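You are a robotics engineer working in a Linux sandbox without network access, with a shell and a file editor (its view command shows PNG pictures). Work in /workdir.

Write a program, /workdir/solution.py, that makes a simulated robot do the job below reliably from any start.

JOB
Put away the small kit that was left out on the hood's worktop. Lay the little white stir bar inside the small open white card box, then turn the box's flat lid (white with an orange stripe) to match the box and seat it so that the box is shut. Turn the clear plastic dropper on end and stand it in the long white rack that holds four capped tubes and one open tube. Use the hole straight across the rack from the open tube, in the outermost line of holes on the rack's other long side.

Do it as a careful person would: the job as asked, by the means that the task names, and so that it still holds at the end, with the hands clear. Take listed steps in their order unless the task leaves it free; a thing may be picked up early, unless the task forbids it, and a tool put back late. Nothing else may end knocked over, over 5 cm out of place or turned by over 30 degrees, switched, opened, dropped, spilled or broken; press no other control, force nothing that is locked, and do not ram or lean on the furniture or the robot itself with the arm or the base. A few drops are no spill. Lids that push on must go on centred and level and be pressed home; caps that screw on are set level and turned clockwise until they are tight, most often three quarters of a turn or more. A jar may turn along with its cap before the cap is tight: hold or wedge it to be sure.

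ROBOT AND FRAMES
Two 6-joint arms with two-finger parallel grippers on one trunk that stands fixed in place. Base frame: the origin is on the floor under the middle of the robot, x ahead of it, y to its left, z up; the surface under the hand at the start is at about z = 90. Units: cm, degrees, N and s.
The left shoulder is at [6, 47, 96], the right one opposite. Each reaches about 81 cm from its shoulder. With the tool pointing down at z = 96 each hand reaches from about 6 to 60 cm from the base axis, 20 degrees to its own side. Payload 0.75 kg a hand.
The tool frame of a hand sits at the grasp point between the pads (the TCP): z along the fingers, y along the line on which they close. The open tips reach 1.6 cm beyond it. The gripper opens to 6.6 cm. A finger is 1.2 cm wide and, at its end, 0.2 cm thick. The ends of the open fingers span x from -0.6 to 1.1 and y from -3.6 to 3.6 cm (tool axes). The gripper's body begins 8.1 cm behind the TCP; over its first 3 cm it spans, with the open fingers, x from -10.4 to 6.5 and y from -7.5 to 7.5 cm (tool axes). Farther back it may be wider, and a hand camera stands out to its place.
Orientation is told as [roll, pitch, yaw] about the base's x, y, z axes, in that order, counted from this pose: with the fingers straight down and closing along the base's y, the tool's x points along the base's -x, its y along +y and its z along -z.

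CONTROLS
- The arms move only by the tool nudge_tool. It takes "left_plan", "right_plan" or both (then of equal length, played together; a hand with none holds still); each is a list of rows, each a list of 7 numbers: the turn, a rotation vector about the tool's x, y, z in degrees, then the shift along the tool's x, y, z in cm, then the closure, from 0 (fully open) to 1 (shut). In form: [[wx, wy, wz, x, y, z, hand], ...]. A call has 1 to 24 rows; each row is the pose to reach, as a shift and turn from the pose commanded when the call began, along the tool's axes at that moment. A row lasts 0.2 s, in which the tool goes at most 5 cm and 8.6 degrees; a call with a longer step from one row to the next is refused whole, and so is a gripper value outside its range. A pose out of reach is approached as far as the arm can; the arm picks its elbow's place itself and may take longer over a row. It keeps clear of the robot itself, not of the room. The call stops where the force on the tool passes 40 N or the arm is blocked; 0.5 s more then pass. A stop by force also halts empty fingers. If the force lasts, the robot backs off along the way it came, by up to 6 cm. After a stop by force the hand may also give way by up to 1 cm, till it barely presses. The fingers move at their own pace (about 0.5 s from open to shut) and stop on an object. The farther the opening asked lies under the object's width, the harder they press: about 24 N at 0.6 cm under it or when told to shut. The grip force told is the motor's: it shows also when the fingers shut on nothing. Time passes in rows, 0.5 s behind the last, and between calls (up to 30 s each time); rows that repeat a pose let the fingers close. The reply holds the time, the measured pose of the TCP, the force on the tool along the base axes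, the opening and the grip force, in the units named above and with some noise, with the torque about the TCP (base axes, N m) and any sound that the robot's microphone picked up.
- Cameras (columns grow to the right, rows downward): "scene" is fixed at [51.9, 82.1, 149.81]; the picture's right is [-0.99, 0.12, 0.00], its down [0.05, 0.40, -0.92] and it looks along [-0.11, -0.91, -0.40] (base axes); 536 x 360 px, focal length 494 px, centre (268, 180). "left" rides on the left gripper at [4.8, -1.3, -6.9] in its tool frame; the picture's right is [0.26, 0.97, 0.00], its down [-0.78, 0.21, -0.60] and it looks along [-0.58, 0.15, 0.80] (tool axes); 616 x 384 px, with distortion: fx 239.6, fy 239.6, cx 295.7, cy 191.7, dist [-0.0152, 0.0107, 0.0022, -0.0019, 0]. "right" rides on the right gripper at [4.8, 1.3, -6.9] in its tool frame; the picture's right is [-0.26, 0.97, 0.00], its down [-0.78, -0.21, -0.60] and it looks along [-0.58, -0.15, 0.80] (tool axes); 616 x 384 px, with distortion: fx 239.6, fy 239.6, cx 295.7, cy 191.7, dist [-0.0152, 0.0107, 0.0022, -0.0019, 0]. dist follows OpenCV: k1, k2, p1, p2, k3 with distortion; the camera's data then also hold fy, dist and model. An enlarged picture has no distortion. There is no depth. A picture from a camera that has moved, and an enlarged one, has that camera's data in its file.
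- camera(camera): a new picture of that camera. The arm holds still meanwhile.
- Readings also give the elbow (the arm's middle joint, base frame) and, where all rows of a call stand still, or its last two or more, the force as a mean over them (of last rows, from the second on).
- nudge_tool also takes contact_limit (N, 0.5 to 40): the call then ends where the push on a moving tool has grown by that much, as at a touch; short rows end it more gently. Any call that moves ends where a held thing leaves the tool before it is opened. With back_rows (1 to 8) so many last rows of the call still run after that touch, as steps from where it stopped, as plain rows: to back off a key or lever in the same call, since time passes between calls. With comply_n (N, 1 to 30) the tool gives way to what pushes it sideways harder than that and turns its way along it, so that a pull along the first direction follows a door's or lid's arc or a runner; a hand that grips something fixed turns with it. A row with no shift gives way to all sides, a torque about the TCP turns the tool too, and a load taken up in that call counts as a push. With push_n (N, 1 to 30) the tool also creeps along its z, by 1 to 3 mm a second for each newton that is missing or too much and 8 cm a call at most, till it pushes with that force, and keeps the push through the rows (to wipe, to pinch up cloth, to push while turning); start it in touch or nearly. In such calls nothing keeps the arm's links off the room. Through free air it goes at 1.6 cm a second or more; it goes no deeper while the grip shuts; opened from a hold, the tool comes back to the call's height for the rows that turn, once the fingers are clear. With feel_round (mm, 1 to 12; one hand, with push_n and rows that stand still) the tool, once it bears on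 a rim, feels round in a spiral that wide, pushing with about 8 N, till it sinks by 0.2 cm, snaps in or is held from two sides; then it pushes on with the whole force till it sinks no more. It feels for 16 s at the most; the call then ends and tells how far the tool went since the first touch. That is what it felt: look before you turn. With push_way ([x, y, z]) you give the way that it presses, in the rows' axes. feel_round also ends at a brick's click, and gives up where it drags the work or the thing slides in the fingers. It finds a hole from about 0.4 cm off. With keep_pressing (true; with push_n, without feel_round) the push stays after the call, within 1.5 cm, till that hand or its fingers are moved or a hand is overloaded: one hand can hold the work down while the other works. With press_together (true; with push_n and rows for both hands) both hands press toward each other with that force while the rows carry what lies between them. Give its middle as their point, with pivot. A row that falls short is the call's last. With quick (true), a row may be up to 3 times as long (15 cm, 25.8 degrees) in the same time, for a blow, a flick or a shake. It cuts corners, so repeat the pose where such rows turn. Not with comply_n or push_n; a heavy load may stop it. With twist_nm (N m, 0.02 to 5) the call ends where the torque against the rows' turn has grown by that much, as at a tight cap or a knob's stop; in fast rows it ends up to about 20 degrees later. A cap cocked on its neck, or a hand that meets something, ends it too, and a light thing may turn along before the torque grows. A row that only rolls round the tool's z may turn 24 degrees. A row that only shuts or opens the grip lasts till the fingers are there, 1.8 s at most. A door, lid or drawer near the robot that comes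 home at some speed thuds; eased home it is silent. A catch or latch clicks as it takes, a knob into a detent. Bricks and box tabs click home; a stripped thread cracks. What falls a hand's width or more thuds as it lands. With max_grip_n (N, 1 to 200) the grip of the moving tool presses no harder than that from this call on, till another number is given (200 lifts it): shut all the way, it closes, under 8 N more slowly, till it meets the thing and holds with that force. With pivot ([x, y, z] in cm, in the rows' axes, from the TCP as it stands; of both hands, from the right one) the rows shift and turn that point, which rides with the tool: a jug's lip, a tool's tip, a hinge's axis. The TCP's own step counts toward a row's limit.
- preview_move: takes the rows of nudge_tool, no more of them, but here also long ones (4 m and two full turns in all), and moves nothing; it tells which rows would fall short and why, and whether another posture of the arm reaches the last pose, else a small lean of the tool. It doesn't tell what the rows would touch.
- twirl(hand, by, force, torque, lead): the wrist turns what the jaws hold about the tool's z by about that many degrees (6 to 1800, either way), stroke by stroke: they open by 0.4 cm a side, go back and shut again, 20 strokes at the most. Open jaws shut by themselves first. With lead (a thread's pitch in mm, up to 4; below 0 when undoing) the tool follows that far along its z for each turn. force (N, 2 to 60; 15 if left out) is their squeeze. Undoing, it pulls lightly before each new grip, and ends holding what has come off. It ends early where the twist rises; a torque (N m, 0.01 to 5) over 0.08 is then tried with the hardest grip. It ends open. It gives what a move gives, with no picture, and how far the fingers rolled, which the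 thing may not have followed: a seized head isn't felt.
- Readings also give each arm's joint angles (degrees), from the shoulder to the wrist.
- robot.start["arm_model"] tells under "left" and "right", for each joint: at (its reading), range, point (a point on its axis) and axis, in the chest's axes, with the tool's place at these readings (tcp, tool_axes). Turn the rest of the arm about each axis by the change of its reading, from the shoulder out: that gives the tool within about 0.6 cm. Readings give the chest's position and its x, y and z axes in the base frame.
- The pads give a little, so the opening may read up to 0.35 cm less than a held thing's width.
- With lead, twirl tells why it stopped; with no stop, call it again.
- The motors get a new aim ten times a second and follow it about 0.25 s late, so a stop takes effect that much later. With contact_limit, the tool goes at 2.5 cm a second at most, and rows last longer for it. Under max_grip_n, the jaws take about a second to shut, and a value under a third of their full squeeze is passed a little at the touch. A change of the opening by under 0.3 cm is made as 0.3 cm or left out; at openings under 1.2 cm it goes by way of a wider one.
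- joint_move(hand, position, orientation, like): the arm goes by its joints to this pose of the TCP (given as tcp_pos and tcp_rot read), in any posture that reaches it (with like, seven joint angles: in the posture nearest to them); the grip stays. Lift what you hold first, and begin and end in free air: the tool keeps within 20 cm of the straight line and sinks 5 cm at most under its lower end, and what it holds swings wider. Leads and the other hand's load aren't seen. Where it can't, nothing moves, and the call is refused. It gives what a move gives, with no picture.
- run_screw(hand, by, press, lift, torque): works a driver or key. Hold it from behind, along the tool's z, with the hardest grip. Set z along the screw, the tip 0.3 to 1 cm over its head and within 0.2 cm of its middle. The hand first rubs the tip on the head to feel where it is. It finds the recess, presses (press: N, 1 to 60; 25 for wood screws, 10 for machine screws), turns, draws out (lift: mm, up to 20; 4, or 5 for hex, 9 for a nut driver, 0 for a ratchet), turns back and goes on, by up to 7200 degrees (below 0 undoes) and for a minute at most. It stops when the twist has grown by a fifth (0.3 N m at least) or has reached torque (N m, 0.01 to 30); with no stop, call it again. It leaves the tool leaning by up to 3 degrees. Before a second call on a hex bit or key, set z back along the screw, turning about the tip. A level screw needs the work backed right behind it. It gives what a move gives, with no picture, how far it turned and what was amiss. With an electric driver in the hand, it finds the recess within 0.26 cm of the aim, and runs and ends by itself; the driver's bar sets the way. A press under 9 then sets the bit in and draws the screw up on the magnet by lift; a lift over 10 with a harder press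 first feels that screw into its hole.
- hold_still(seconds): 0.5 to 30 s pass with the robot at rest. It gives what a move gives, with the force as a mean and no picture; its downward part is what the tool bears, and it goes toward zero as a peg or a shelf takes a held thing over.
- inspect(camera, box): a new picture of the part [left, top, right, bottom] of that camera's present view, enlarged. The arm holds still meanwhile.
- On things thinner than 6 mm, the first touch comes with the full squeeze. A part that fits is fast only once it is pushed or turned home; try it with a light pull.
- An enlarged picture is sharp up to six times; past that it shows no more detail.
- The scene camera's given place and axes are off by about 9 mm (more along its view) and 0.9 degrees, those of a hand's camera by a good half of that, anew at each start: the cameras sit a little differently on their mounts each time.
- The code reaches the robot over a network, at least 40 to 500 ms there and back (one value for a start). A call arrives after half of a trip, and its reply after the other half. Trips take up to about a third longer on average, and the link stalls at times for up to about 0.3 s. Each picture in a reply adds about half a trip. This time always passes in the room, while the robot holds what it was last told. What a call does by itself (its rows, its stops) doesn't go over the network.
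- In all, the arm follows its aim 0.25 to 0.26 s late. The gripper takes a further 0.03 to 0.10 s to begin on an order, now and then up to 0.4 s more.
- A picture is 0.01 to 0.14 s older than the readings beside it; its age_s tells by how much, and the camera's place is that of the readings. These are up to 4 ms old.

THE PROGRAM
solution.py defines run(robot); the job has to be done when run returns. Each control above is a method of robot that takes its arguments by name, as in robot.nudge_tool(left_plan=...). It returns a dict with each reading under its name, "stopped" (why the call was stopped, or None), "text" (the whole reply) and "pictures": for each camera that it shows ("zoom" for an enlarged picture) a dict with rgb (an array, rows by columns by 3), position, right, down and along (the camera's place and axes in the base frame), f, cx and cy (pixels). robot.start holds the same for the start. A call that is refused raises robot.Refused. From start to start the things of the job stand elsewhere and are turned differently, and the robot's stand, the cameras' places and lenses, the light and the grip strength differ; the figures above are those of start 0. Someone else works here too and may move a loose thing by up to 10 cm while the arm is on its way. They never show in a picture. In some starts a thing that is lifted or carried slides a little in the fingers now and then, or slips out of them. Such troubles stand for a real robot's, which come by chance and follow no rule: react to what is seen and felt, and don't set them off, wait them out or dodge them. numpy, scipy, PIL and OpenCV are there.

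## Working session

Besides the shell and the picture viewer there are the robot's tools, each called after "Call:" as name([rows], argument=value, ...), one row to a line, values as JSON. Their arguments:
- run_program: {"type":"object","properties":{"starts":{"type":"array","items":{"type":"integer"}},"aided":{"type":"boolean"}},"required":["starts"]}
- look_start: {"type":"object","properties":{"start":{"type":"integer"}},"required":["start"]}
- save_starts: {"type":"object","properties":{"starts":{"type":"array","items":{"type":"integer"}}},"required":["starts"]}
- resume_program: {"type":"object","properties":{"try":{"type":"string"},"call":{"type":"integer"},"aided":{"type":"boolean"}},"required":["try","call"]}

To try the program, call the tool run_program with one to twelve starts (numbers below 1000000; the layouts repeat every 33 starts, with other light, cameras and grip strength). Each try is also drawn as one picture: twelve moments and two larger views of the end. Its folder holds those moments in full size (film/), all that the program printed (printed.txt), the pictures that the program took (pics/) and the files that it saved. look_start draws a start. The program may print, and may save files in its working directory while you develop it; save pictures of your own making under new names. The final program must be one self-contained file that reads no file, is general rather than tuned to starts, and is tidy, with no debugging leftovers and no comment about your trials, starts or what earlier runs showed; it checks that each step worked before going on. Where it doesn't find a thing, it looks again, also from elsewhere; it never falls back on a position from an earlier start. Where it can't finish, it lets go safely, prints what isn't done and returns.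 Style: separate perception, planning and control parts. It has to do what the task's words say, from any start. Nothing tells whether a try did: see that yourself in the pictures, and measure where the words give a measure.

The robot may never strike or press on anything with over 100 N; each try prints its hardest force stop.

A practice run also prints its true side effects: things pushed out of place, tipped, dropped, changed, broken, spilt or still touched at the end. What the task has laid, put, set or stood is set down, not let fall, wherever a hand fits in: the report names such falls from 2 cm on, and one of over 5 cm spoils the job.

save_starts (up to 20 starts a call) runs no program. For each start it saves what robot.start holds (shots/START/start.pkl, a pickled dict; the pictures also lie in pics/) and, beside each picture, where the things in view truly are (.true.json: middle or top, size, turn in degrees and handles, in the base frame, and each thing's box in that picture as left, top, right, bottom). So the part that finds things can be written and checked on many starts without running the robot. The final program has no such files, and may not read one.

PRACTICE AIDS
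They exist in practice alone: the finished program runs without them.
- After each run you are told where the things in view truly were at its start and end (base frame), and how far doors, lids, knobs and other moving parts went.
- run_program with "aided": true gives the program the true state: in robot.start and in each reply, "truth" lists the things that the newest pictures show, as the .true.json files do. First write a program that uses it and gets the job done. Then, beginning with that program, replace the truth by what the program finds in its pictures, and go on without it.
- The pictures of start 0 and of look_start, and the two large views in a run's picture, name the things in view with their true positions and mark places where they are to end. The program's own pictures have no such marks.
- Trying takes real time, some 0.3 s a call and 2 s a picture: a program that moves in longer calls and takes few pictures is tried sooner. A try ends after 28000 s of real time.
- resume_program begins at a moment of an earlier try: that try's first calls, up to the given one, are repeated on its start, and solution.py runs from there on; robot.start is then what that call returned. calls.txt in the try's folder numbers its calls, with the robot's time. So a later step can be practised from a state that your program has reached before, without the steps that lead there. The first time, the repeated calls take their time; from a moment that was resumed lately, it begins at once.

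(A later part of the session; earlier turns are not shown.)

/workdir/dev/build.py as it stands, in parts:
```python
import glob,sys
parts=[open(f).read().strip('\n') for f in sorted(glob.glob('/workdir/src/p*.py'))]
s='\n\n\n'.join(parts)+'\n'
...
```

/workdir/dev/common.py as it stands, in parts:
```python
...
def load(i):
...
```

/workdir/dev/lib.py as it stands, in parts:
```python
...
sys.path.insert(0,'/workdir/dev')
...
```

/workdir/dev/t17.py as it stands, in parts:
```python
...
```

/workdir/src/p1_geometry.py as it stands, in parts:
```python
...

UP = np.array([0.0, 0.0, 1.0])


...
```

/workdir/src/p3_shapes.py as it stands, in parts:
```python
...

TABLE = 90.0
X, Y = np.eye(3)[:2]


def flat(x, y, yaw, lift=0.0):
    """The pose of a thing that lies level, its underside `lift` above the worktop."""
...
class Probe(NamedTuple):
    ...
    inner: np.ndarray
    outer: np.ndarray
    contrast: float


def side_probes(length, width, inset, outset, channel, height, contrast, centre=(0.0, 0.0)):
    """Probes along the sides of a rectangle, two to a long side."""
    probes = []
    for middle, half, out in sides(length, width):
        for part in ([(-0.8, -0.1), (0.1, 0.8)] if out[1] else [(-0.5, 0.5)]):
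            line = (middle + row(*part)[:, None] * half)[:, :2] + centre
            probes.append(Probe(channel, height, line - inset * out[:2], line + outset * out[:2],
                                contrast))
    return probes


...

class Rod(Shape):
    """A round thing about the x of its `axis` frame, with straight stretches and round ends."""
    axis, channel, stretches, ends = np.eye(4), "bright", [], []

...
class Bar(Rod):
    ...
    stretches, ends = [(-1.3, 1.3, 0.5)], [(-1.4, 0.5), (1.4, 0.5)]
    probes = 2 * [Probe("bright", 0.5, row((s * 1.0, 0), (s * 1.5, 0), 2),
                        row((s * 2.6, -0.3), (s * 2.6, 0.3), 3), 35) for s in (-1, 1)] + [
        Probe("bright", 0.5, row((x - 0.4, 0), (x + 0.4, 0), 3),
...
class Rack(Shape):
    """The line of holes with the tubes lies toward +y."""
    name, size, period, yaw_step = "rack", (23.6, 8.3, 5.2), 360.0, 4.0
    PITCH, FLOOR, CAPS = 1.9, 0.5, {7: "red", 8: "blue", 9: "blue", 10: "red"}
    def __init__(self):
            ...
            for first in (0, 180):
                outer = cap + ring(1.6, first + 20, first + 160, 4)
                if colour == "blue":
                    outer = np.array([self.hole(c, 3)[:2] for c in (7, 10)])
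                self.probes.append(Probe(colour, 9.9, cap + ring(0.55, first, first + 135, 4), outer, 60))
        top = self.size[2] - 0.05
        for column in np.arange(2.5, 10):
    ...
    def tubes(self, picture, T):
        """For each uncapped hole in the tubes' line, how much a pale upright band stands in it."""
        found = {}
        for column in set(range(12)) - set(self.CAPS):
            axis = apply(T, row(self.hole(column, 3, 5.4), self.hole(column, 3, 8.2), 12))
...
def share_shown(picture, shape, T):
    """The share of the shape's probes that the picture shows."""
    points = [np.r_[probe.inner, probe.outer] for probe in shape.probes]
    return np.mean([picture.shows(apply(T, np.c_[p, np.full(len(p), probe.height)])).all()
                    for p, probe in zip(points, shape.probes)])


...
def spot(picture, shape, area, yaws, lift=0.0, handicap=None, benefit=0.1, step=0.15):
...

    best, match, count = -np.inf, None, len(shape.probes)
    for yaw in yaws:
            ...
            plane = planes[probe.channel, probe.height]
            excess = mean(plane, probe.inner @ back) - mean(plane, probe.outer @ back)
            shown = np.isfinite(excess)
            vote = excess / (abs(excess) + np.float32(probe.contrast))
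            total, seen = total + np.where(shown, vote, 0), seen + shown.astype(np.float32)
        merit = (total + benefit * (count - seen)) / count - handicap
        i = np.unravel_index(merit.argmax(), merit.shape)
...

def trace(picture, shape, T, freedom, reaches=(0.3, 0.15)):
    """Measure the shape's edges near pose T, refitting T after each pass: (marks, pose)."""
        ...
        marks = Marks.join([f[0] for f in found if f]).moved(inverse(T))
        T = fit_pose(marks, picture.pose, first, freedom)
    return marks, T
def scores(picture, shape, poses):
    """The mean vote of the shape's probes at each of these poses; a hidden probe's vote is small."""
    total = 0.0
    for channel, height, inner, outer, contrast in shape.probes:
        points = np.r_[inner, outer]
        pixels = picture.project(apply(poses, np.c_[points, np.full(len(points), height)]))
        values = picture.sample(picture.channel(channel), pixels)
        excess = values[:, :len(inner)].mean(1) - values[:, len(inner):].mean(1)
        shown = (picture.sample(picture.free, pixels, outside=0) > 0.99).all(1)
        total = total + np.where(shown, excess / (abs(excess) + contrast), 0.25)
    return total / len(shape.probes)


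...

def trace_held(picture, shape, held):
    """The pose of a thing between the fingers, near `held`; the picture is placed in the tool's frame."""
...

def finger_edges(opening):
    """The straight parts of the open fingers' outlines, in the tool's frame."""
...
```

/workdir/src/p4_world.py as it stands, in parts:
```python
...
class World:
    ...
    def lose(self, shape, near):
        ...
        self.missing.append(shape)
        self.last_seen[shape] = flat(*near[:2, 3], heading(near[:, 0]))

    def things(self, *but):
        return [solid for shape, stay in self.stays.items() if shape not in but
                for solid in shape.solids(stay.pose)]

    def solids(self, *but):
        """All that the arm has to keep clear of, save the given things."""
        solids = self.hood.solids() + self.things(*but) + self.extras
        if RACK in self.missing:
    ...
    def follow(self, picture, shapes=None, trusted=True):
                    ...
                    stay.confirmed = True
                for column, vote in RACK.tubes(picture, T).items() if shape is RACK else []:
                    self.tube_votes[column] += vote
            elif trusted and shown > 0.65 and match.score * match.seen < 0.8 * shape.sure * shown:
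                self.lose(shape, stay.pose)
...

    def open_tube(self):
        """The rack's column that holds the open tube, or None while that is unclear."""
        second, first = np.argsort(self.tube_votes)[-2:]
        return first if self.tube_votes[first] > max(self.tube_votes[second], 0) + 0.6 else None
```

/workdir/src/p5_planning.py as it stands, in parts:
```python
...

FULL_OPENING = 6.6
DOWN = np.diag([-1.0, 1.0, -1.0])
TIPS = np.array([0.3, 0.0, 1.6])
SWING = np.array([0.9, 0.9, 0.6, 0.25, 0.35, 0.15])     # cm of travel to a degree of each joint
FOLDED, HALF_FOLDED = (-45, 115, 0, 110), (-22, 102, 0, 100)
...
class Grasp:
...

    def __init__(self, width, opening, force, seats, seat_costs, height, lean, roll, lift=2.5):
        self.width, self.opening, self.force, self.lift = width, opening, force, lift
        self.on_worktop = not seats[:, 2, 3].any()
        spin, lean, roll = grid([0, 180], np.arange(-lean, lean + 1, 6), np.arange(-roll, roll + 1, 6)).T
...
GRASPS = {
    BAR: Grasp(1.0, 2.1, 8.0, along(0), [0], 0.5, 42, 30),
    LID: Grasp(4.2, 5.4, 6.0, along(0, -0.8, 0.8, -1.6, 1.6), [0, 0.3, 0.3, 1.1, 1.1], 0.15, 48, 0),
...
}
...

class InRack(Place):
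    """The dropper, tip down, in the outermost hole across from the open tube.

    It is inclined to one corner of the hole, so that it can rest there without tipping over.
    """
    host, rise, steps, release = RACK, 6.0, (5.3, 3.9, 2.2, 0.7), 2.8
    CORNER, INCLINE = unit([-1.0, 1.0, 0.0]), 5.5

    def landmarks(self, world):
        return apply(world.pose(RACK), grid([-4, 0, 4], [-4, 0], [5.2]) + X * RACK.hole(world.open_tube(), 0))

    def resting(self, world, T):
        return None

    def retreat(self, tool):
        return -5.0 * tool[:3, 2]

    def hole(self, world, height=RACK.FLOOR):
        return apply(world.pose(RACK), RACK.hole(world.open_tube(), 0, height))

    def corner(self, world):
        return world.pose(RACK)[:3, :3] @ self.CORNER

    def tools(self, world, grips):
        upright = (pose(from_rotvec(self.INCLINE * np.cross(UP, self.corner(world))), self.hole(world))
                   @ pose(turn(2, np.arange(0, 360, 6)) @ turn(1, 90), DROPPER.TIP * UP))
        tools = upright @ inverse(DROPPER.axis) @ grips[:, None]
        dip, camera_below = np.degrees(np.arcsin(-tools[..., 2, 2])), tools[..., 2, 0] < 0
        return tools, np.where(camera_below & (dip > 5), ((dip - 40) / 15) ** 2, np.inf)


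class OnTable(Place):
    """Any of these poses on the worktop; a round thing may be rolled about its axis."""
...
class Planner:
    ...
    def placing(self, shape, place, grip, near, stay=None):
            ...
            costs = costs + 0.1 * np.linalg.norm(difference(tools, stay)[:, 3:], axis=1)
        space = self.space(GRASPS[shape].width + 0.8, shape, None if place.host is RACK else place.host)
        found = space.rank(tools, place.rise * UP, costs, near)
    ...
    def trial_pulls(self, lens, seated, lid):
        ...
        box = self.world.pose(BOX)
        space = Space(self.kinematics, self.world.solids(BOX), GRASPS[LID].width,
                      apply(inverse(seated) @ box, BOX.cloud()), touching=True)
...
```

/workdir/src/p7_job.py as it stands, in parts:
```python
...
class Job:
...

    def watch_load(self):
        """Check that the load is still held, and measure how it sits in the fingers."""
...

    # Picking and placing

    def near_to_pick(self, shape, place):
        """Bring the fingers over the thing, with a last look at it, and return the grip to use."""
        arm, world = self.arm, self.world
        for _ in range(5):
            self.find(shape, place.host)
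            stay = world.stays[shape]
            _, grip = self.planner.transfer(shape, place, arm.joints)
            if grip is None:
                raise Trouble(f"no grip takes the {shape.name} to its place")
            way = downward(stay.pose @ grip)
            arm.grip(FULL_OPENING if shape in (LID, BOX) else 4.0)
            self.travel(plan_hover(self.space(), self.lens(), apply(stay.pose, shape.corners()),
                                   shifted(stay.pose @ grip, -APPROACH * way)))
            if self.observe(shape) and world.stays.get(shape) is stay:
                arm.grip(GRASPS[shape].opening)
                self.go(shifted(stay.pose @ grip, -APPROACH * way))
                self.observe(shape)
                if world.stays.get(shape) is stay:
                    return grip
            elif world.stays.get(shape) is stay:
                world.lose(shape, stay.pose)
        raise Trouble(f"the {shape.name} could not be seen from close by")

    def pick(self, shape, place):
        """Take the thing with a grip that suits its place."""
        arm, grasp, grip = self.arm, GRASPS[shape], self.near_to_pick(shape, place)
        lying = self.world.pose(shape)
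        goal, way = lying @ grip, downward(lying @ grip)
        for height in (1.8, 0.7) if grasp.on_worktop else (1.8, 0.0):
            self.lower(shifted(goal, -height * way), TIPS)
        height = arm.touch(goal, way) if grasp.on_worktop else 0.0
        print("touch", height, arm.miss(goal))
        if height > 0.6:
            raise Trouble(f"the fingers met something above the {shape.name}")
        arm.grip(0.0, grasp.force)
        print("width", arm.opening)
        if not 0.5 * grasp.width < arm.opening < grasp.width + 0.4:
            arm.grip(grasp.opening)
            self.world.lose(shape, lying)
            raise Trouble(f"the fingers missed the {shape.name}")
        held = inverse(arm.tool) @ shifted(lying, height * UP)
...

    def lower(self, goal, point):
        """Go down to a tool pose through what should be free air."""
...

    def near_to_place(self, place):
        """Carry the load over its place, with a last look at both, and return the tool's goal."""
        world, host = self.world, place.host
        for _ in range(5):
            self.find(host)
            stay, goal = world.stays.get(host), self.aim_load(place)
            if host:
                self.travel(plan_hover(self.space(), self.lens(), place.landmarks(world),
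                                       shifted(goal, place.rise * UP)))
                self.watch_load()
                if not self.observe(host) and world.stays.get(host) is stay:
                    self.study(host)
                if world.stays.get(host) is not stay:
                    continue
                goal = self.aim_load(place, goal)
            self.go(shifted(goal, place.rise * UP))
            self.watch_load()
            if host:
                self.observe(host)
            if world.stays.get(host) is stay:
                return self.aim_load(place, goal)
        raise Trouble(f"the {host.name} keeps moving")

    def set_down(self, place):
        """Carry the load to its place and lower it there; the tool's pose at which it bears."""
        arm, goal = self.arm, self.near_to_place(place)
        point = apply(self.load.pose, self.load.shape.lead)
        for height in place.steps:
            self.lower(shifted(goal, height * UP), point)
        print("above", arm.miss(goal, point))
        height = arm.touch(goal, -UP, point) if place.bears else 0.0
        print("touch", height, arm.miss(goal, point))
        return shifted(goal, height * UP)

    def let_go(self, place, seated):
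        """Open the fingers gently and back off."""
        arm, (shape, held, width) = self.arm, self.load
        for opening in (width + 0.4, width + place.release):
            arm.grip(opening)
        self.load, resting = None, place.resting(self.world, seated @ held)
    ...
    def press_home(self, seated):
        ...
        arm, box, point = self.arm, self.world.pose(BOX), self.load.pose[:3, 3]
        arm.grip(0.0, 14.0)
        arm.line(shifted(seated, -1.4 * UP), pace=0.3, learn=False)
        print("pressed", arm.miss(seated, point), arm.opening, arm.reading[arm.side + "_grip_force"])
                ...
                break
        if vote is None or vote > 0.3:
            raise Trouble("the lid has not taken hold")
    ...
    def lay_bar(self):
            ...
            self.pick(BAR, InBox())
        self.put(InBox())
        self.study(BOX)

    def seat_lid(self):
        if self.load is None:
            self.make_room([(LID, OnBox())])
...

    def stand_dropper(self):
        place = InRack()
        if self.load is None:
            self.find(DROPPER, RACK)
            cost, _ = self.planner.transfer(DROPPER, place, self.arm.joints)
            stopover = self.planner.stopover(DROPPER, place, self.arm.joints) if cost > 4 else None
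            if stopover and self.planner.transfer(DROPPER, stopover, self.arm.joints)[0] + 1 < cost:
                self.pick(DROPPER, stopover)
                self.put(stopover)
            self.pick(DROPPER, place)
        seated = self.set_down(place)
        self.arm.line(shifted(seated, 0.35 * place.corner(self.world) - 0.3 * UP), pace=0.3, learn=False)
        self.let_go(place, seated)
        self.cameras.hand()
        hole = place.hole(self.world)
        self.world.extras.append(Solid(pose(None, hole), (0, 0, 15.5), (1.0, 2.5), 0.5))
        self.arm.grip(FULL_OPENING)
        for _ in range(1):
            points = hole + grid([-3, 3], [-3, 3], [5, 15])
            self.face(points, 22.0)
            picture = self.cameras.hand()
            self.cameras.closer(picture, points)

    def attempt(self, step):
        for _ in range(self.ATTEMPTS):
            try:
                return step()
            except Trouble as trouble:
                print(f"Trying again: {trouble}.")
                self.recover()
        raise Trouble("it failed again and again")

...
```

View /workdir/tmp/a.png

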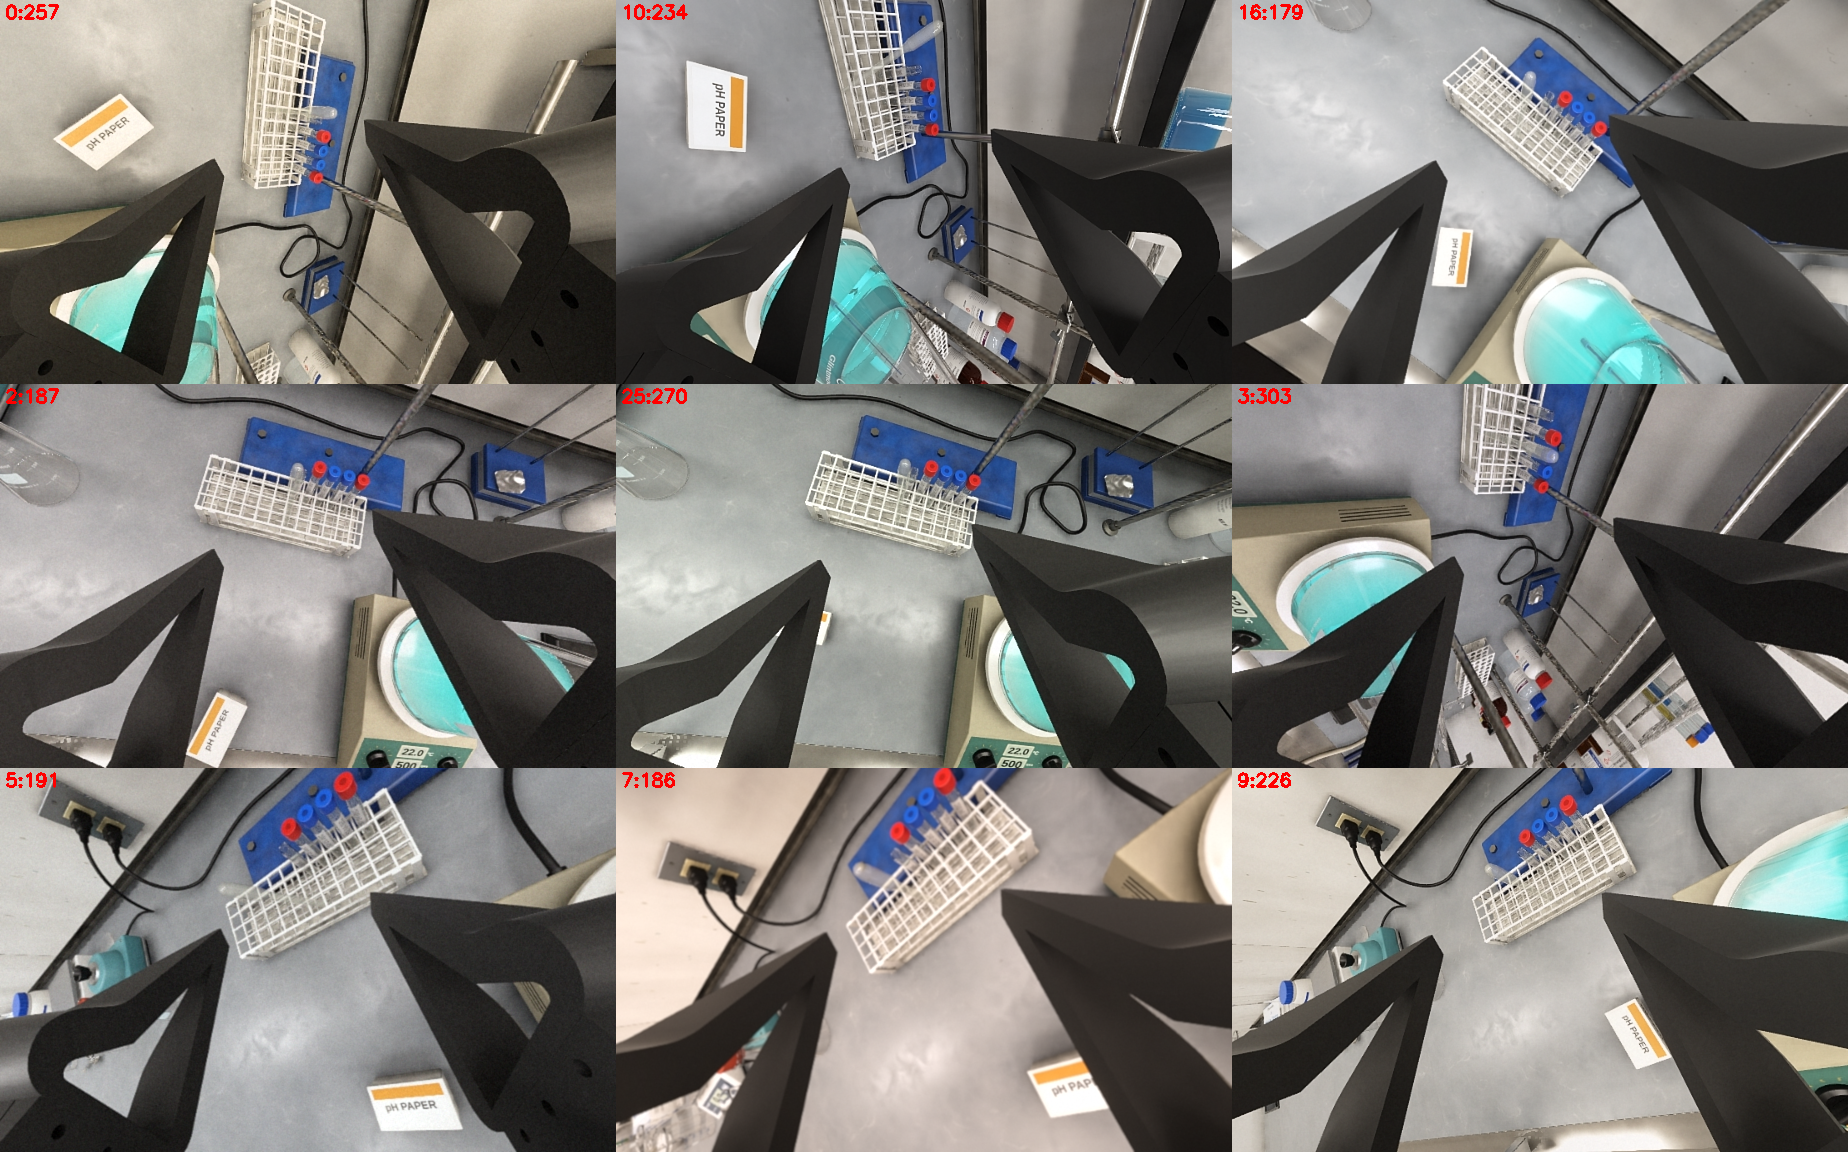

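```bash
cd /workdir && cp -r src tmp/src_018 && python - <<'EOF'
import re
def sub(f,a,b,n=1):
    s=open(f).read(); assert s.count(a)>=1,(f,a); open(f,'w').write(s.replace(a,b) if n==0 else s.replace(a,b,n))
p3,p4,p5,p6,p7=['src/'+n for n in('p3_shapes.py','p4_world.py','p5_planning.py','p6_control.py','p7_job.py')]
# C: probes with a least excess and a weight
sub(p3,'''    outer: np.ndarray
    contrast: float

''','''    outer: np.ndarray
    contrast: float
    least: float = 0.0
    weight: float = 1.0

    def vote(self, inner, outer):
        excess = inner - outer - self.least
        return excess / (abs(excess) + self.contrast)

    def points(self):
        level = np.r_[self.inner, self.outer]
        return np.c_[level, np.full(len(level), self.height)]

''')
sub(p3,'''    probes = 2 * [Probe("bright", 0.5, row((s * 1.0, 0), (s * 1.5, 0), 2),
                        row((s * 2.6, -0.3), (s * 2.6, 0.3), 3), 35) for s in (-1, 1)] + [''','''    probes = [Probe("bright", 0.5, row((s * 1.0, 0), (s * 1.5, 0), 2),
                    row((s * 2.6, -0.3), (s * 2.6, 0.3), 3), 35, weight=2) for s in (-1, 1)] + [''')
sub(p3,'''                outer = cap + ring(1.6, first + 20, first + 160, 4)
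                if colour == "blue":
                    outer = np.array([self.hole(c, 3)[:2] for c in (7, 10)])
                self.probes.append(Probe(colour, 9.9, cap + ring(0.55, first, first + 135, 4), outer, 60))
''','''                inner = cap + ring(0.55, first, first + 135, 4)
                if colour == "red":
                    probe = Probe(colour, 9.9, inner, cap + ring(1.6, first + 20, first + 160, 4), 25, 25, 2)
                else:
                    probe = Probe(colour, 9.9, inner, np.array([self.hole(c, 3)[:2] for c in (7, 10)]), 60)
                self.probes.append(probe)
''')
sub(p3,'''    points = [np.r_[probe.inner, probe.outer] for probe in shape.probes]
    return np.mean([picture.shows(apply(T, np.c_[p, np.full(len(p), probe.height)])).all()
                    for p, probe in zip(points, shape.probes)])
''','''    return np.average([picture.shows(apply(T, probe.points())).all() for probe in shape.probes],
                      weights=[probe.weight for probe in shape.probes])
''')
sub(p3,'best, match, count = -np.inf, None, len(shape.probes)','best, match, count = -np.inf, None, sum(probe.weight for probe in shape.probes)')
sub(p3,'''            excess = mean(plane, probe.inner @ back) - mean(plane, probe.outer @ back)
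            shown = np.isfinite(excess)
            vote = excess / (abs(excess) + np.float32(probe.contrast))
            total, seen = total + np.where(shown, vote, 0), seen + shown.astype(np.float32)
''','''            vote = probe.weight * probe.vote(mean(plane, probe.inner @ back), mean(plane, probe.outer @ back))
            shown = np.isfinite(vote)
            total, seen = total + np.where(shown, vote, 0), seen + np.float32(probe.weight) * shown
''')
sub(p3,'''    total = 0.0
    for channel, height, inner, outer, contrast in shape.probes:
        points = np.r_[inner, outer]
        pixels = picture.project(apply(poses, np.c_[points, np.full(len(points), height)]))
        values = picture.sample(picture.channel(channel), pixels)
        excess = values[:, :len(inner)].mean(1) - values[:, len(inner):].mean(1)
        shown = (picture.sample(picture.free, pixels, outside=0) > 0.99).all(1)
        total = total + np.where(shown, excess / (abs(excess) + contrast), 0.25)
    return total / len(shape.probes)
''','''    votes = []
    for probe in shape.probes:
        pixels = picture.project(apply(poses, probe.points()))
        inner, outer = np.hsplit(picture.sample(picture.channel(probe.channel), pixels), [len(probe.inner)])
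        shown = (picture.sample(picture.free, pixels, outside=0) > 0.99).all(1)
        votes.append(np.where(shown, probe.vote(inner.mean(1), outer.mean(1)), 0.25))
    return np.average(votes, axis=0, weights=[probe.weight for probe in shape.probes])
''')
sub(p3,'''

class Rod(Shape):''','''
    def content(self, picture, T):
        """The area (cm2) of the opening in which something shows nearly as bright as the rim."""
        opening = grid(row(-3.0, 3.0, 41), row(-1.5, 1.5, 21), [self.size[2]])
        inside, rim = (picture.sample(picture.channel("bright"), picture.project(apply(T, points)))
                       for points in (opening, self.RIM[:, 0]))
        return 18.0 * np.mean(inside > 0.35 * np.median(inside) + 0.65 * np.median(rim))


class Rod(Shape):''')
EOF
cd dev && python t17.py && cat > t21.py <<'EOF'
from viz import *
import re
for d in sorted(glob.glob('/workdir/runs/018_start*')):
    L=pickle.load(open(d+'/log.pkl','rb')); N=pickle.load(open(d+'/notes.pkl','rb')); tr=open(d+'/trace.txt').read()
    rel=re.findall(r'\[(\d+)\] > let_go InBox',tr); rel=int(rel[-1]) if rel else 9999
    out=[]
    for m in re.finditer(r'\[(\d+)\] > study box',tr):
        i=next(i for i in range(int(m[1]),len(L)) if L[i][0]=='camera')
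        n=next(n for n in N if n['call']>=i)
        if 'box' not in n['stays']: continue
        side=n['side']; st=L[0][2]
        est=Estimate(Kinematics(st,side),inverse(read_pose(st,side))@Picture(st['pictures'][side]).told,np.eye(4)); est.errors=n['errors']
        p=Picture(L[i][2]['pictures'][side]); p.view=View(est.kinematics.solve(p.told@inverse(est.told_mount))); est.aim(p)
        out.append(('full' if i>rel else 'empty',round(BOX.content(p,n['stays']['box']),2)))
    print(d[-8:],out)
EOF
python t21.py
```

```text
[ 63.03 -15.33] -91.99999999999999 0.41666666 0.7522383 true [ 63.  -15.3] 0.41666666 0.7610198
[63.03 -9.75] -87.99999999999999 0.7916667 0.50251025 true [ 62.85 -15.45] 0.25 0.7933274
[65.37 -2.55] -4.0000000000000195 0.29166666 0.4262273 true [ 63.15 -15.75] 0.0 0.0
[ 63.21 -10.11] -91.99999999999999 1.0 0.4980092 true [ 63.   -15.75] 0.45833334 0.7475704
[ 63.21 -15.69] -91.99999999999999 1.0 0.7824524 true [ 63.15 -15.6 ] 1.0 0.7853288
8_start0 [('empty', np.float64(0.0)), ('full', np.float64(1.88))]
_start10 [('empty', np.float64(0.0)), ('empty', np.float64(0.0)), ('full', np.float64(1.84))]
_start11 [('empty', np.float64(0.0))]
_start16 [('empty', np.float64(0.0)), ('full', np.float64(2.09))]
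8_start2 [('empty', np.float64(0.0)), ('full', np.float64(2.32))]
_start25 [('empty', np.float64(0.0)), ('empty', np.float64(0.0)), ('full', np.float64(1.67))]
8_start3 [('empty', np.float64(0.0)), ('full', np.float64(1.97))]
8_start5 [('empty', np.float64(0.0)), ('full', np.float64(1.92))]
8_start7 [('empty', np.float64(0.0)), ('full', np.float64(2.34))]
8_start9 [('empty', np.float64(0.0)), ('full', np.float64(2.17))]
```

```bash
cd /workdir && python - <<'EOF'
def sub(f,a,b,n=1):
    s=open(f).read(); assert s.count(a)>=1,(f,a); open(f,'w').write(s.replace(a,b) if n==0 else s.replace(a,b,n))
p3='src/p3_shapes.py'
sub(p3,'first + 160, 4), 25, 25, 2)','first + 160, 4), 10, 30, 4)')
sub(p3,'name, size, period, yaw_step = "rack", (23.6, 8.3, 5.2), 360.0, 4.0','name, size, period, yaw_step, sure = "rack", (23.6, 8.3, 5.2), 360.0, 4.0, 0.55')
EOF
ls runs | tr '\n' ' '; cd dev; cat > t22.py <<'EOF'
from viz import *
import re
for d in sorted(glob.glob('/workdir/runs/01[1-8]_start*')):
    try: L=pickle.load(open(d+'/log.pkl','rb')); N=pickle.load(open(d+'/notes.pkl','rb')); tr=open(d+'/trace.txt').read()
    except Exception: continue
    out=[]
    for m in list(re.finditer(r'\[(\d+)\] > study rack',tr))[:2]:
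        i=next(i for i in range(int(m[1]),len(L)) if L[i][0]=='camera')
        n=next((n for n in N if n['call']>=i),None)
        if n is None or 'rack' not in n['stays'] or 'side' not in n: continue
        side=n['side']; st=L[0][2]
        est=Estimate(Kinematics(st,side),inverse(read_pose(st,side))@Picture(st['pictures'][side]).told,np.eye(4)); est.errors=n['errors']
        p=Picture(L[i][2]['pictures'][side]); p.view=View(est.kinematics.solve(p.told@inverse(est.told_mount))); est.aim(p)
        T=n['stays']['rack']
        ms=[spot_near(p,RACK,T@pose(None,[k*5.7,0,0]),1.2) for k in (0,-1,1)]
        out.append(' '.join(f'{m.score:.2f}/{m.seen:.1f}' for m in ms))
    print(d.split('/')[-1],' | '.join(out))
EOF
python t22.py
```

```text
003_start4 004_start0 005_start12 005_start15 005_start6 006_start14 006_start32 006_start8 007_start1 007_start16 008_start1 009_start1 010_start1 011_start1 012_start1 013_start1 014_start1 015_start14 015_start16 015_start25 015_start4 016_start16 017_start14 018_start0 018_start10 018_start11 018_start16 018_start2 018_start25 018_start3 018_start5 018_start7 018_start9 015_start14 0.81/1.0 0.37/1.0 0.34/0.9 | 0.77/0.6 0.74/0.4 0.73/0.3
015_start16 0.82/1.0 0.51/1.0 0.78/0.6 | 0.84/0.9 0.45/0.9 0.84/0.5
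015_start25 0.82/1.0 0.43/1.0 0.79/0.6 | 0.80/0.6 0.06/0.6 0.67/0.7
015_start4 0.81/1.0 0.34/1.0 0.74/0.8 | 0.72/0.5 0.67/0.4 0.68/0.4
018_start0 0.80/1.0 0.48/1.0 0.81/0.5 | 0.85/0.9 0.52/0.8 0.70/0.8
018_start10 0.79/0.6 0.40/1.0 0.72/0.3 | 0.86/0.9 0.37/0.9 0.81/0.5
018_start11 0.81/1.0 0.31/0.8 0.78/0.6 | 0.85/0.9 0.47/1.0 0.84/0.5
018_start16 0.81/1.0 0.51/0.8 0.77/0.6 | 0.83/1.0 0.47/1.0 0.84/0.5
018_start2 0.81/1.0 0.34/0.9 0.78/0.6 | 0.86/0.8 0.45/0.9 0.86/0.4
018_start25 0.81/1.0 0.44/1.0 0.79/0.6 | 0.80/0.6 0.05/0.6 0.70/0.7
018_start3 0.41/1.0 -0.01/1.0 0.84/1.0 | 0.34/1.0 -0.16/1.0 0.83/0.9
018_start5 0.77/0.6 0.41/1.0 0.69/0.3 | 0.75/0.7 0.74/0.5 0.74/0.4
018_start7 0.82/1.0 0.31/0.9 0.77/0.6 | 0.83/0.9 0.26/0.7 0.75/0.7
018_start9 0.86/0.8 0.46/0.6 0.50/0.9 | 0.81/0.7 0.78/0.3 0.80/0.3
```

```bash
cd /workdir && cat > dev/ed.py <<'EOF'
def sub(f,a,b,n=1):
    s=open(f).read(); assert s.count(a)>=1,(f,a); open(f,'w').write(s.replace(a,b) if n==0 else s.replace(a,b,n))
def between(f,a,b,new):
    s=open(f).read(); i=s.index(a); j=s.index(b,i) if b else len(s); open(f,'w').write(s[:i]+new+s[j:])
p1,p2,p3,p4,p5,p6,p7=['/workdir/src/'+n for n in('p1_geometry.py','p2_picture.py','p3_shapes.py','p4_world.py','p5_planning.py','p6_control.py','p7_job.py')]
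EOF
cd dev && python - <<'EOF'
from ed import *
sub(p4,'''                for column, vote in RACK.tubes(picture, T).items() if shape is RACK else []:
                    self.tube_votes[column] += vote
''','''                if shape is RACK and match.seen > 0.9:
                    self.tube_votes += RACK.tubes(picture, T)
''')
sub(p3,'''        found = {}
        for column in set(range(12)) - set(self.CAPS):''','''        found = np.zeros(12)
        for column in set(range(12)) - set(self.CAPS):''')
sub(p4,'''        self.last_seen[shape] = flat(*near[:2, 3], heading(near[:, 0]))
''','''        self.last_seen[shape] = flat(*near[:2, 3], heading(near[:, 0]))
        if shape is RACK:
            self.tube_votes[:] = 0

    def still(self, shape, T):
        """Whether the thing is known to be about in pose T."""
        return shape in self.stays and np.linalg.norm(
            apply(self.pose(shape), shape.corners()) - apply(T, shape.corners()), axis=1).max() < 1.2
''')
sub(p4,'''    def open_tube(self):
        """The rack's column that holds the open tube, or None while that is unclear."""
        second, first = np.argsort(self.tube_votes)[-2:]
        return first if self.tube_votes[first] > max(self.tube_votes[second], 0) + 0.6 else None
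''','''    def open_tube(self):
        """The rack's column that holds the open tube, or None while that is unclear."""
        second, first = np.argsort(self.tube_votes)[-2:]
        return first if self.tube_votes[first] > max(self.tube_votes[second], 0) + 0.6 else None

    def hole(self, height=RACK.FLOOR):
        """The middle of the hole straight across the rack from the open tube."""
        if self.open_tube() is None:
            raise Trouble("the open tube has not been made out")
        return apply(self.pose(RACK), RACK.hole(self.open_tube(), 0, height))
''')
# in-hand
sub(p5,'''FULL_OPENING = 6.6
DOWN = np.diag([-1.0, 1.0, -1.0])
TIPS = np.array([0.3, 0.0, 1.6])
''','')
sub(p1,'''UP = np.array([0.0, 0.0, 1.0])
''','''X, Y, UP = np.eye(3)
TABLE = 90.0
DOWN = np.diag([-1.0, 1.0, -1.0])       # the tool's axes with the fingers straight down
TIPS = np.array([0.3, 0.0, 1.6])        # the point between the fingertips, in the tool's frame
FULL_OPENING = 6.6
''')
sub(p3,'''TABLE = 90.0
X, Y = np.eye(3)[:2]


''','')
between(p3,'def trace_held','def finger_edges','''def trace_held_lid(picture, held):
    """The lid's pose between the fingers, near `held`; the picture is placed in the tool's frame."""
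    x, z, pitch = grid(row(-0.9, 0.9, 7), row(-0.6, 0.6, 5), row(-24, 24, 9)).T
    slid = pose(turn(1, pitch), TIPS + np.c_[x, 0 * x, z]) @ pose(None, -TIPS) @ held
    merit = scores(picture, LID, slid) - 0.05 * (x ** 2 + z ** 2 + (pitch / 15) ** 2)
    T = trace(picture, LID, slid[merit.argmax()], [0.3, 0.03, 0.2, 0.5, 3.0, 1.0], (0.4, 0.25, 0.15))[1]
    print("held", x[merit.argmax()], z[merit.argmax()], pitch[merit.argmax()], difference(T, held).round(2), scores(picture, LID, np.array([held, T])))
    return T


def trace_held_dropper(picture, held):
    """The same for the dropper, of which the camera can only tell how it sits sideways."""
    along = held[:3, 0]
    axes = np.stack([along, unit(np.cross(np.cross(along, Y), along)), unit(np.cross(along, Y))], 1)
    T = trace(picture, DROPPER, held, [0.01, 0.1, 0.01, 0.01, 0.01, 2.5], (0.4, 0.25, 0.15), axes)[1]
    print("held", (difference(T, held).reshape(2, 3) @ axes).ravel().round(2), scores(picture, DROPPER, np.array([held, T])))
    return T


''')
sub(p3,'def trace(picture, shape, T, freedom, reaches=(0.3, 0.15)):','def trace(picture, shape, T, freedom, reaches, axes=np.eye(3)):')
sub(p3,'T = fit_pose(marks, picture.pose, first, freedom)','T = fit_pose(marks, picture.pose, first, freedom, axes)')
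# grasps
sub(p5,'''    def __init__(self, width, opening, force, seats, seat_costs, height, lean, roll, lift=2.5):
        self.width, self.opening, self.force, self.lift = width, opening, force, lift
''','''    def __init__(self, widths, opening, force, seats, seat_costs, height, lean, roll, lift=2.5):
        self.widths, self.opening, self.force, self.lift = widths, opening, force, lift
''')
between(p5,'    BAR: Grasp(','}\n','''    BAR: Grasp((0.6, 1.15), 2.1, 14.0, along(0), [0], 0.5, 42, 30),
    LID: Grasp((3.8, 4.3), 5.4, 14.0, along(0, -0.8, 0.8, -1.6, 1.6), [0, 0.3, 0.3, 1.1, 1.1], 0.15, 48, 0),
    DROPPER: Grasp((0.25, 0.85), 1.7, 12.0, along(1.3, 0.2, -1.0, -2.2, 2.8, 4.2),
                   [0, 0.1, 0.3, 0.5, 0.5, 1], 0.5, 42, 30),
    BOX: Grasp((0.12, 0.55), 1.3, 6.0, WALLS, [0, 0, 0, 0], 0.0, 42, 6, lift=1.4),
''')
sub(p5,'GRASPS[shape].width + 0.8, shape','GRASPS[shape].widths[1] + 0.65, shape')
sub(p5,'GRASPS[LID].width,','LID.size[1],')
between(p5,'class InRack','class OnTable','''class InRack(Place):
    """The dropper, tip down, in the outermost hole across from the open tube.

    It is inclined a little and laid against one corner of the hole, so that it does not tip over.
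    """
    host, rise, steps, release = RACK, 6.0, (5.3, 3.9, 2.2, 0.7), 2.8
    CORNER, INCLINE = unit([-1.0, 1.0, 0.0]), 4.0

    def landmarks(self, world):
        return world.hole(RACK.size[2]) + grid([-4, 0, 4], [0, 4], [0]) @ world.pose(RACK)[:3, :3].T

    def resting(self, world, T):
        return None

    def retreat(self, tool):
        return -5.0 * tool[:3, 2]

    def sidestep(self, world):
        return 0.5 * world.pose(RACK)[:3, :3] @ self.CORNER

    def tools(self, world, grips):
        upright = (pose(from_rotvec(self.INCLINE * np.cross(UP, unit(self.sidestep(world)))), world.hole())
                   @ pose(turn(2, np.arange(0, 360, 6)) @ turn(1, 90), DROPPER.TIP * UP))
        tools = upright @ inverse(DROPPER.axis) @ grips[:, None]
        dip, camera_below = np.degrees(np.arcsin(-tools[..., 2, 2])), tools[..., 2, 0] < 0
        return tools, np.where(camera_below & (dip > 5), ((dip - 40) / 15) ** 2, np.inf)


''')
EOF
grep -n "landmarks" -A1 ../tmp/src_018/p5_planning.py
```

```text
214:    def landmarks(self, world):
215-        return apply(world.pose(BOX), grid([-4, 0, 4], [-2.5, 0, 2.5], [1.5, 2.7]))
--
271:    def landmarks(self, world):
272-        return apply(world.pose(RACK), grid([-4, 0, 4], [-4, 0], [5.2]) + X * RACK.hole(world.open_tube(), 0))
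```

```bash
cd /workdir/dev && python - <<'EOF'
from ed import *
sub(p5,'grid([-4, 0, 4], [0, 4], [0])','grid([-4, 0, 4], [-1, 3], [0])')
sub(p5,'''    def retreat(self, tool):
        return -APPROACH * downward(tool)
''','''    def retreat(self, tool):
        return -APPROACH * downward(tool)

    def sidestep(self, world):
        """A shift made just before the thing touches down."""
        return np.zeros(3)
''')
between(p7,'    def watch_load','    # Picking and placing','''    def watch_load(self, just_lifted=False):
        """Check that the load is still held, and measure how it sits in the fingers."""
        shape, held, width = self.load
        if self.arm.opening < 0.5 * width:
            raise Trouble(f"the {shape.name} has left the fingers")
        if shape is LID or (shape is DROPPER and just_lifted):
            picture = self.cameras.hand()
            picture.pose = self.arm.estimate.mount()
            measure = trace_held_lid if shape is LID else trace_held_dropper
            self.load = Load(shape, measure(picture, held), width)

''')
between(p7,'    def near_to_pick','    def lower','''    def near_to_pick(self, shape, place):
        """Bring the fingers over the thing, with a last look at it, and return the grip to use."""
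        arm, world = self.arm, self.world
        for _ in range(5):
            self.find(shape, place.host)
            lying, (_, grip) = world.pose(shape), self.planner.transfer(shape, place, arm.joints)
            if grip is None:
                raise Trouble(f"no grip takes the {shape.name} to its place")
            back = -APPROACH * downward(lying @ grip)
            arm.grip(FULL_OPENING if shape in (LID, BOX) else 4.0)
            self.travel(plan_hover(self.space(), self.lens(), apply(lying, shape.corners()),
                                   shifted(lying @ grip, back)))
            if not self.observe(shape) and shape in world.stays:
                world.lose(shape, lying)
            if world.still(shape, lying):
                arm.grip(GRASPS[shape].opening)
                self.go(shifted(world.pose(shape) @ grip, back))
                self.observe(shape)
                if world.still(shape, lying):
                    return grip
        raise Trouble(f"the {shape.name} could not be seen from close by")

    def pick(self, shape, place):
        """Take the thing with a grip that suits its place."""
        arm, grasp, grip = self.arm, GRASPS[shape], self.near_to_pick(shape, place)
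        lying = self.world.pose(shape)
        goal, way = lying @ grip, downward(lying @ grip)
        for height in (1.8, 0.7) if grasp.on_worktop else (1.8, 0.0):
            self.lower(shifted(goal, -height * way), TIPS)
        height = arm.touch(goal, way) if grasp.on_worktop else 0.0
        print("touch", height, arm.miss(goal))
        if height > 0.6:
            raise Trouble(f"the fingers met something above the {shape.name}")
        arm.grip(0.0, grasp.force)
        print("width", arm.opening)
        if arm.opening > grasp.widths[1]:
            arm.relax()
            arm.grip(0.0)
            print("Width again", arm.opening)
        if not grasp.widths[0] < arm.opening < grasp.widths[1]:
            arm.grip(grasp.opening)
            self.world.lose(shape, lying)
            raise Trouble(f"the fingers missed the {shape.name}")
        held = inverse(arm.tool) @ shifted(lying, height * UP)
        self.load = Load(shape, centred(held, apply(grip, TIPS)), arm.opening)
        self.world.remove(shape)
        arm.line(shifted(goal, -grasp.lift * way), learn=False)
        self.watch_load(just_lifted=True)

''')
between(p7,'    def near_to_place','    def let_go','''    def near_to_place(self, place):
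        """Carry the load over its place, with a last look at both, and return the tool's goal."""
        world, host = self.world, place.host
        if host is None:
            self.go(shifted(self.aim_load(place), place.rise * UP))
            self.watch_load()
            return self.aim_load(place, self.arm.tool)
        for _ in range(5):
            self.find(host)
            standing, goal = world.pose(host), self.aim_load(place)
            self.travel(plan_hover(self.space(), self.lens(), place.landmarks(world),
                                   shifted(goal, place.rise * UP)))
            self.watch_load()
            if not self.observe(host) and host in world.stays:
                self.study(host)
            if world.still(host, standing):
                goal = self.aim_load(place, goal)
                self.go(shifted(goal, place.rise * UP))
                self.watch_load()
                self.observe(host)
                if world.still(host, standing):
                    return self.aim_load(place, goal)
        raise Trouble(f"the {host.name} keeps moving")

    def set_down(self, place):
        """Carry the load to its place and lower it there; the tool's pose at which it bears."""
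        arm, goal = self.arm, self.near_to_place(place)
        point = apply(self.load.pose, self.load.shape.lead)
        for height in place.steps:
            self.lower(shifted(goal, height * UP), point)
        print("above", arm.miss(goal, point))
        if place.sidestep(self.world).any():
            goal = shifted(goal, place.sidestep(self.world))
            arm.line(shifted(goal, place.steps[-1] * UP), pace=0.2, learn=False)
        height = arm.touch(goal, -UP, point) if place.bears else 0.0
        print("touch", height, arm.miss(goal, point))
        return shifted(goal, height * UP)

''')
sub(p7,'''        arm.grip(0.0, 14.0)
''','')
sub(p7,'''        if vote is None or vote > 0.3:''','''        if vote is not None and vote > 0.3:''')
sub(p7,'''        self.put(InBox())
        self.study(BOX)
''','''        self.put(InBox())
        if not self.box_is_filled():
            self.world.lose(BAR, self.arm.tool)
            raise Trouble("the stir bar is not in the box")
''')
sub(p7,'''    def watch_load''','''    def box_is_filled(self):
        for _ in range(2):
            if self.study(BOX) and BOX.content(self.cameras.hand(), self.world.pose(BOX)) > 0.5:
                return True
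        return False

    def watch_load''')
between(p7,'    def stand_dropper','    def attempt','''    def stand_dropper(self):
        place = InRack()
        if self.load is None:
            for _ in range(4):
                if RACK in self.world.missing or self.world.open_tube() is None:
                    self.study(RACK)
            self.find(DROPPER)
            cost, _ = self.planner.transfer(DROPPER, place, self.arm.joints)
            stopover = self.planner.stopover(DROPPER, place, self.arm.joints) if cost > 4 else None
            if stopover and self.planner.transfer(DROPPER, stopover, self.arm.joints)[0] + 1 < cost:
                self.pick(DROPPER, stopover)
                self.put(stopover)
            self.pick(DROPPER, place)
        self.let_go(place, self.set_down(place))
        hole = self.world.hole()
        self.world.extras.append(Solid(pose(None, hole), (0, 0, 15.5), (1.0, 2.5), 0.5))
        self.arm.grip(FULL_OPENING)
        self.cameras.hand()
        back = shifted(self.arm.tool, -3 * self.arm.tool[:3, 2])
        for side in (-3, 3):
            try:
                self.go(shifted(back, side * back[:3, 1]))
                self.cameras.hand()
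            except Trouble as e:
                print("dev", e)
        for _ in range(2):
            points = hole + grid([-3, 3], [-3, 3], [5, 15])
            self.face(points, 18.0)
            self.cameras.hand()

''')
EOF
cd .. && python dev/build.py
```

```text
2150 lines
```

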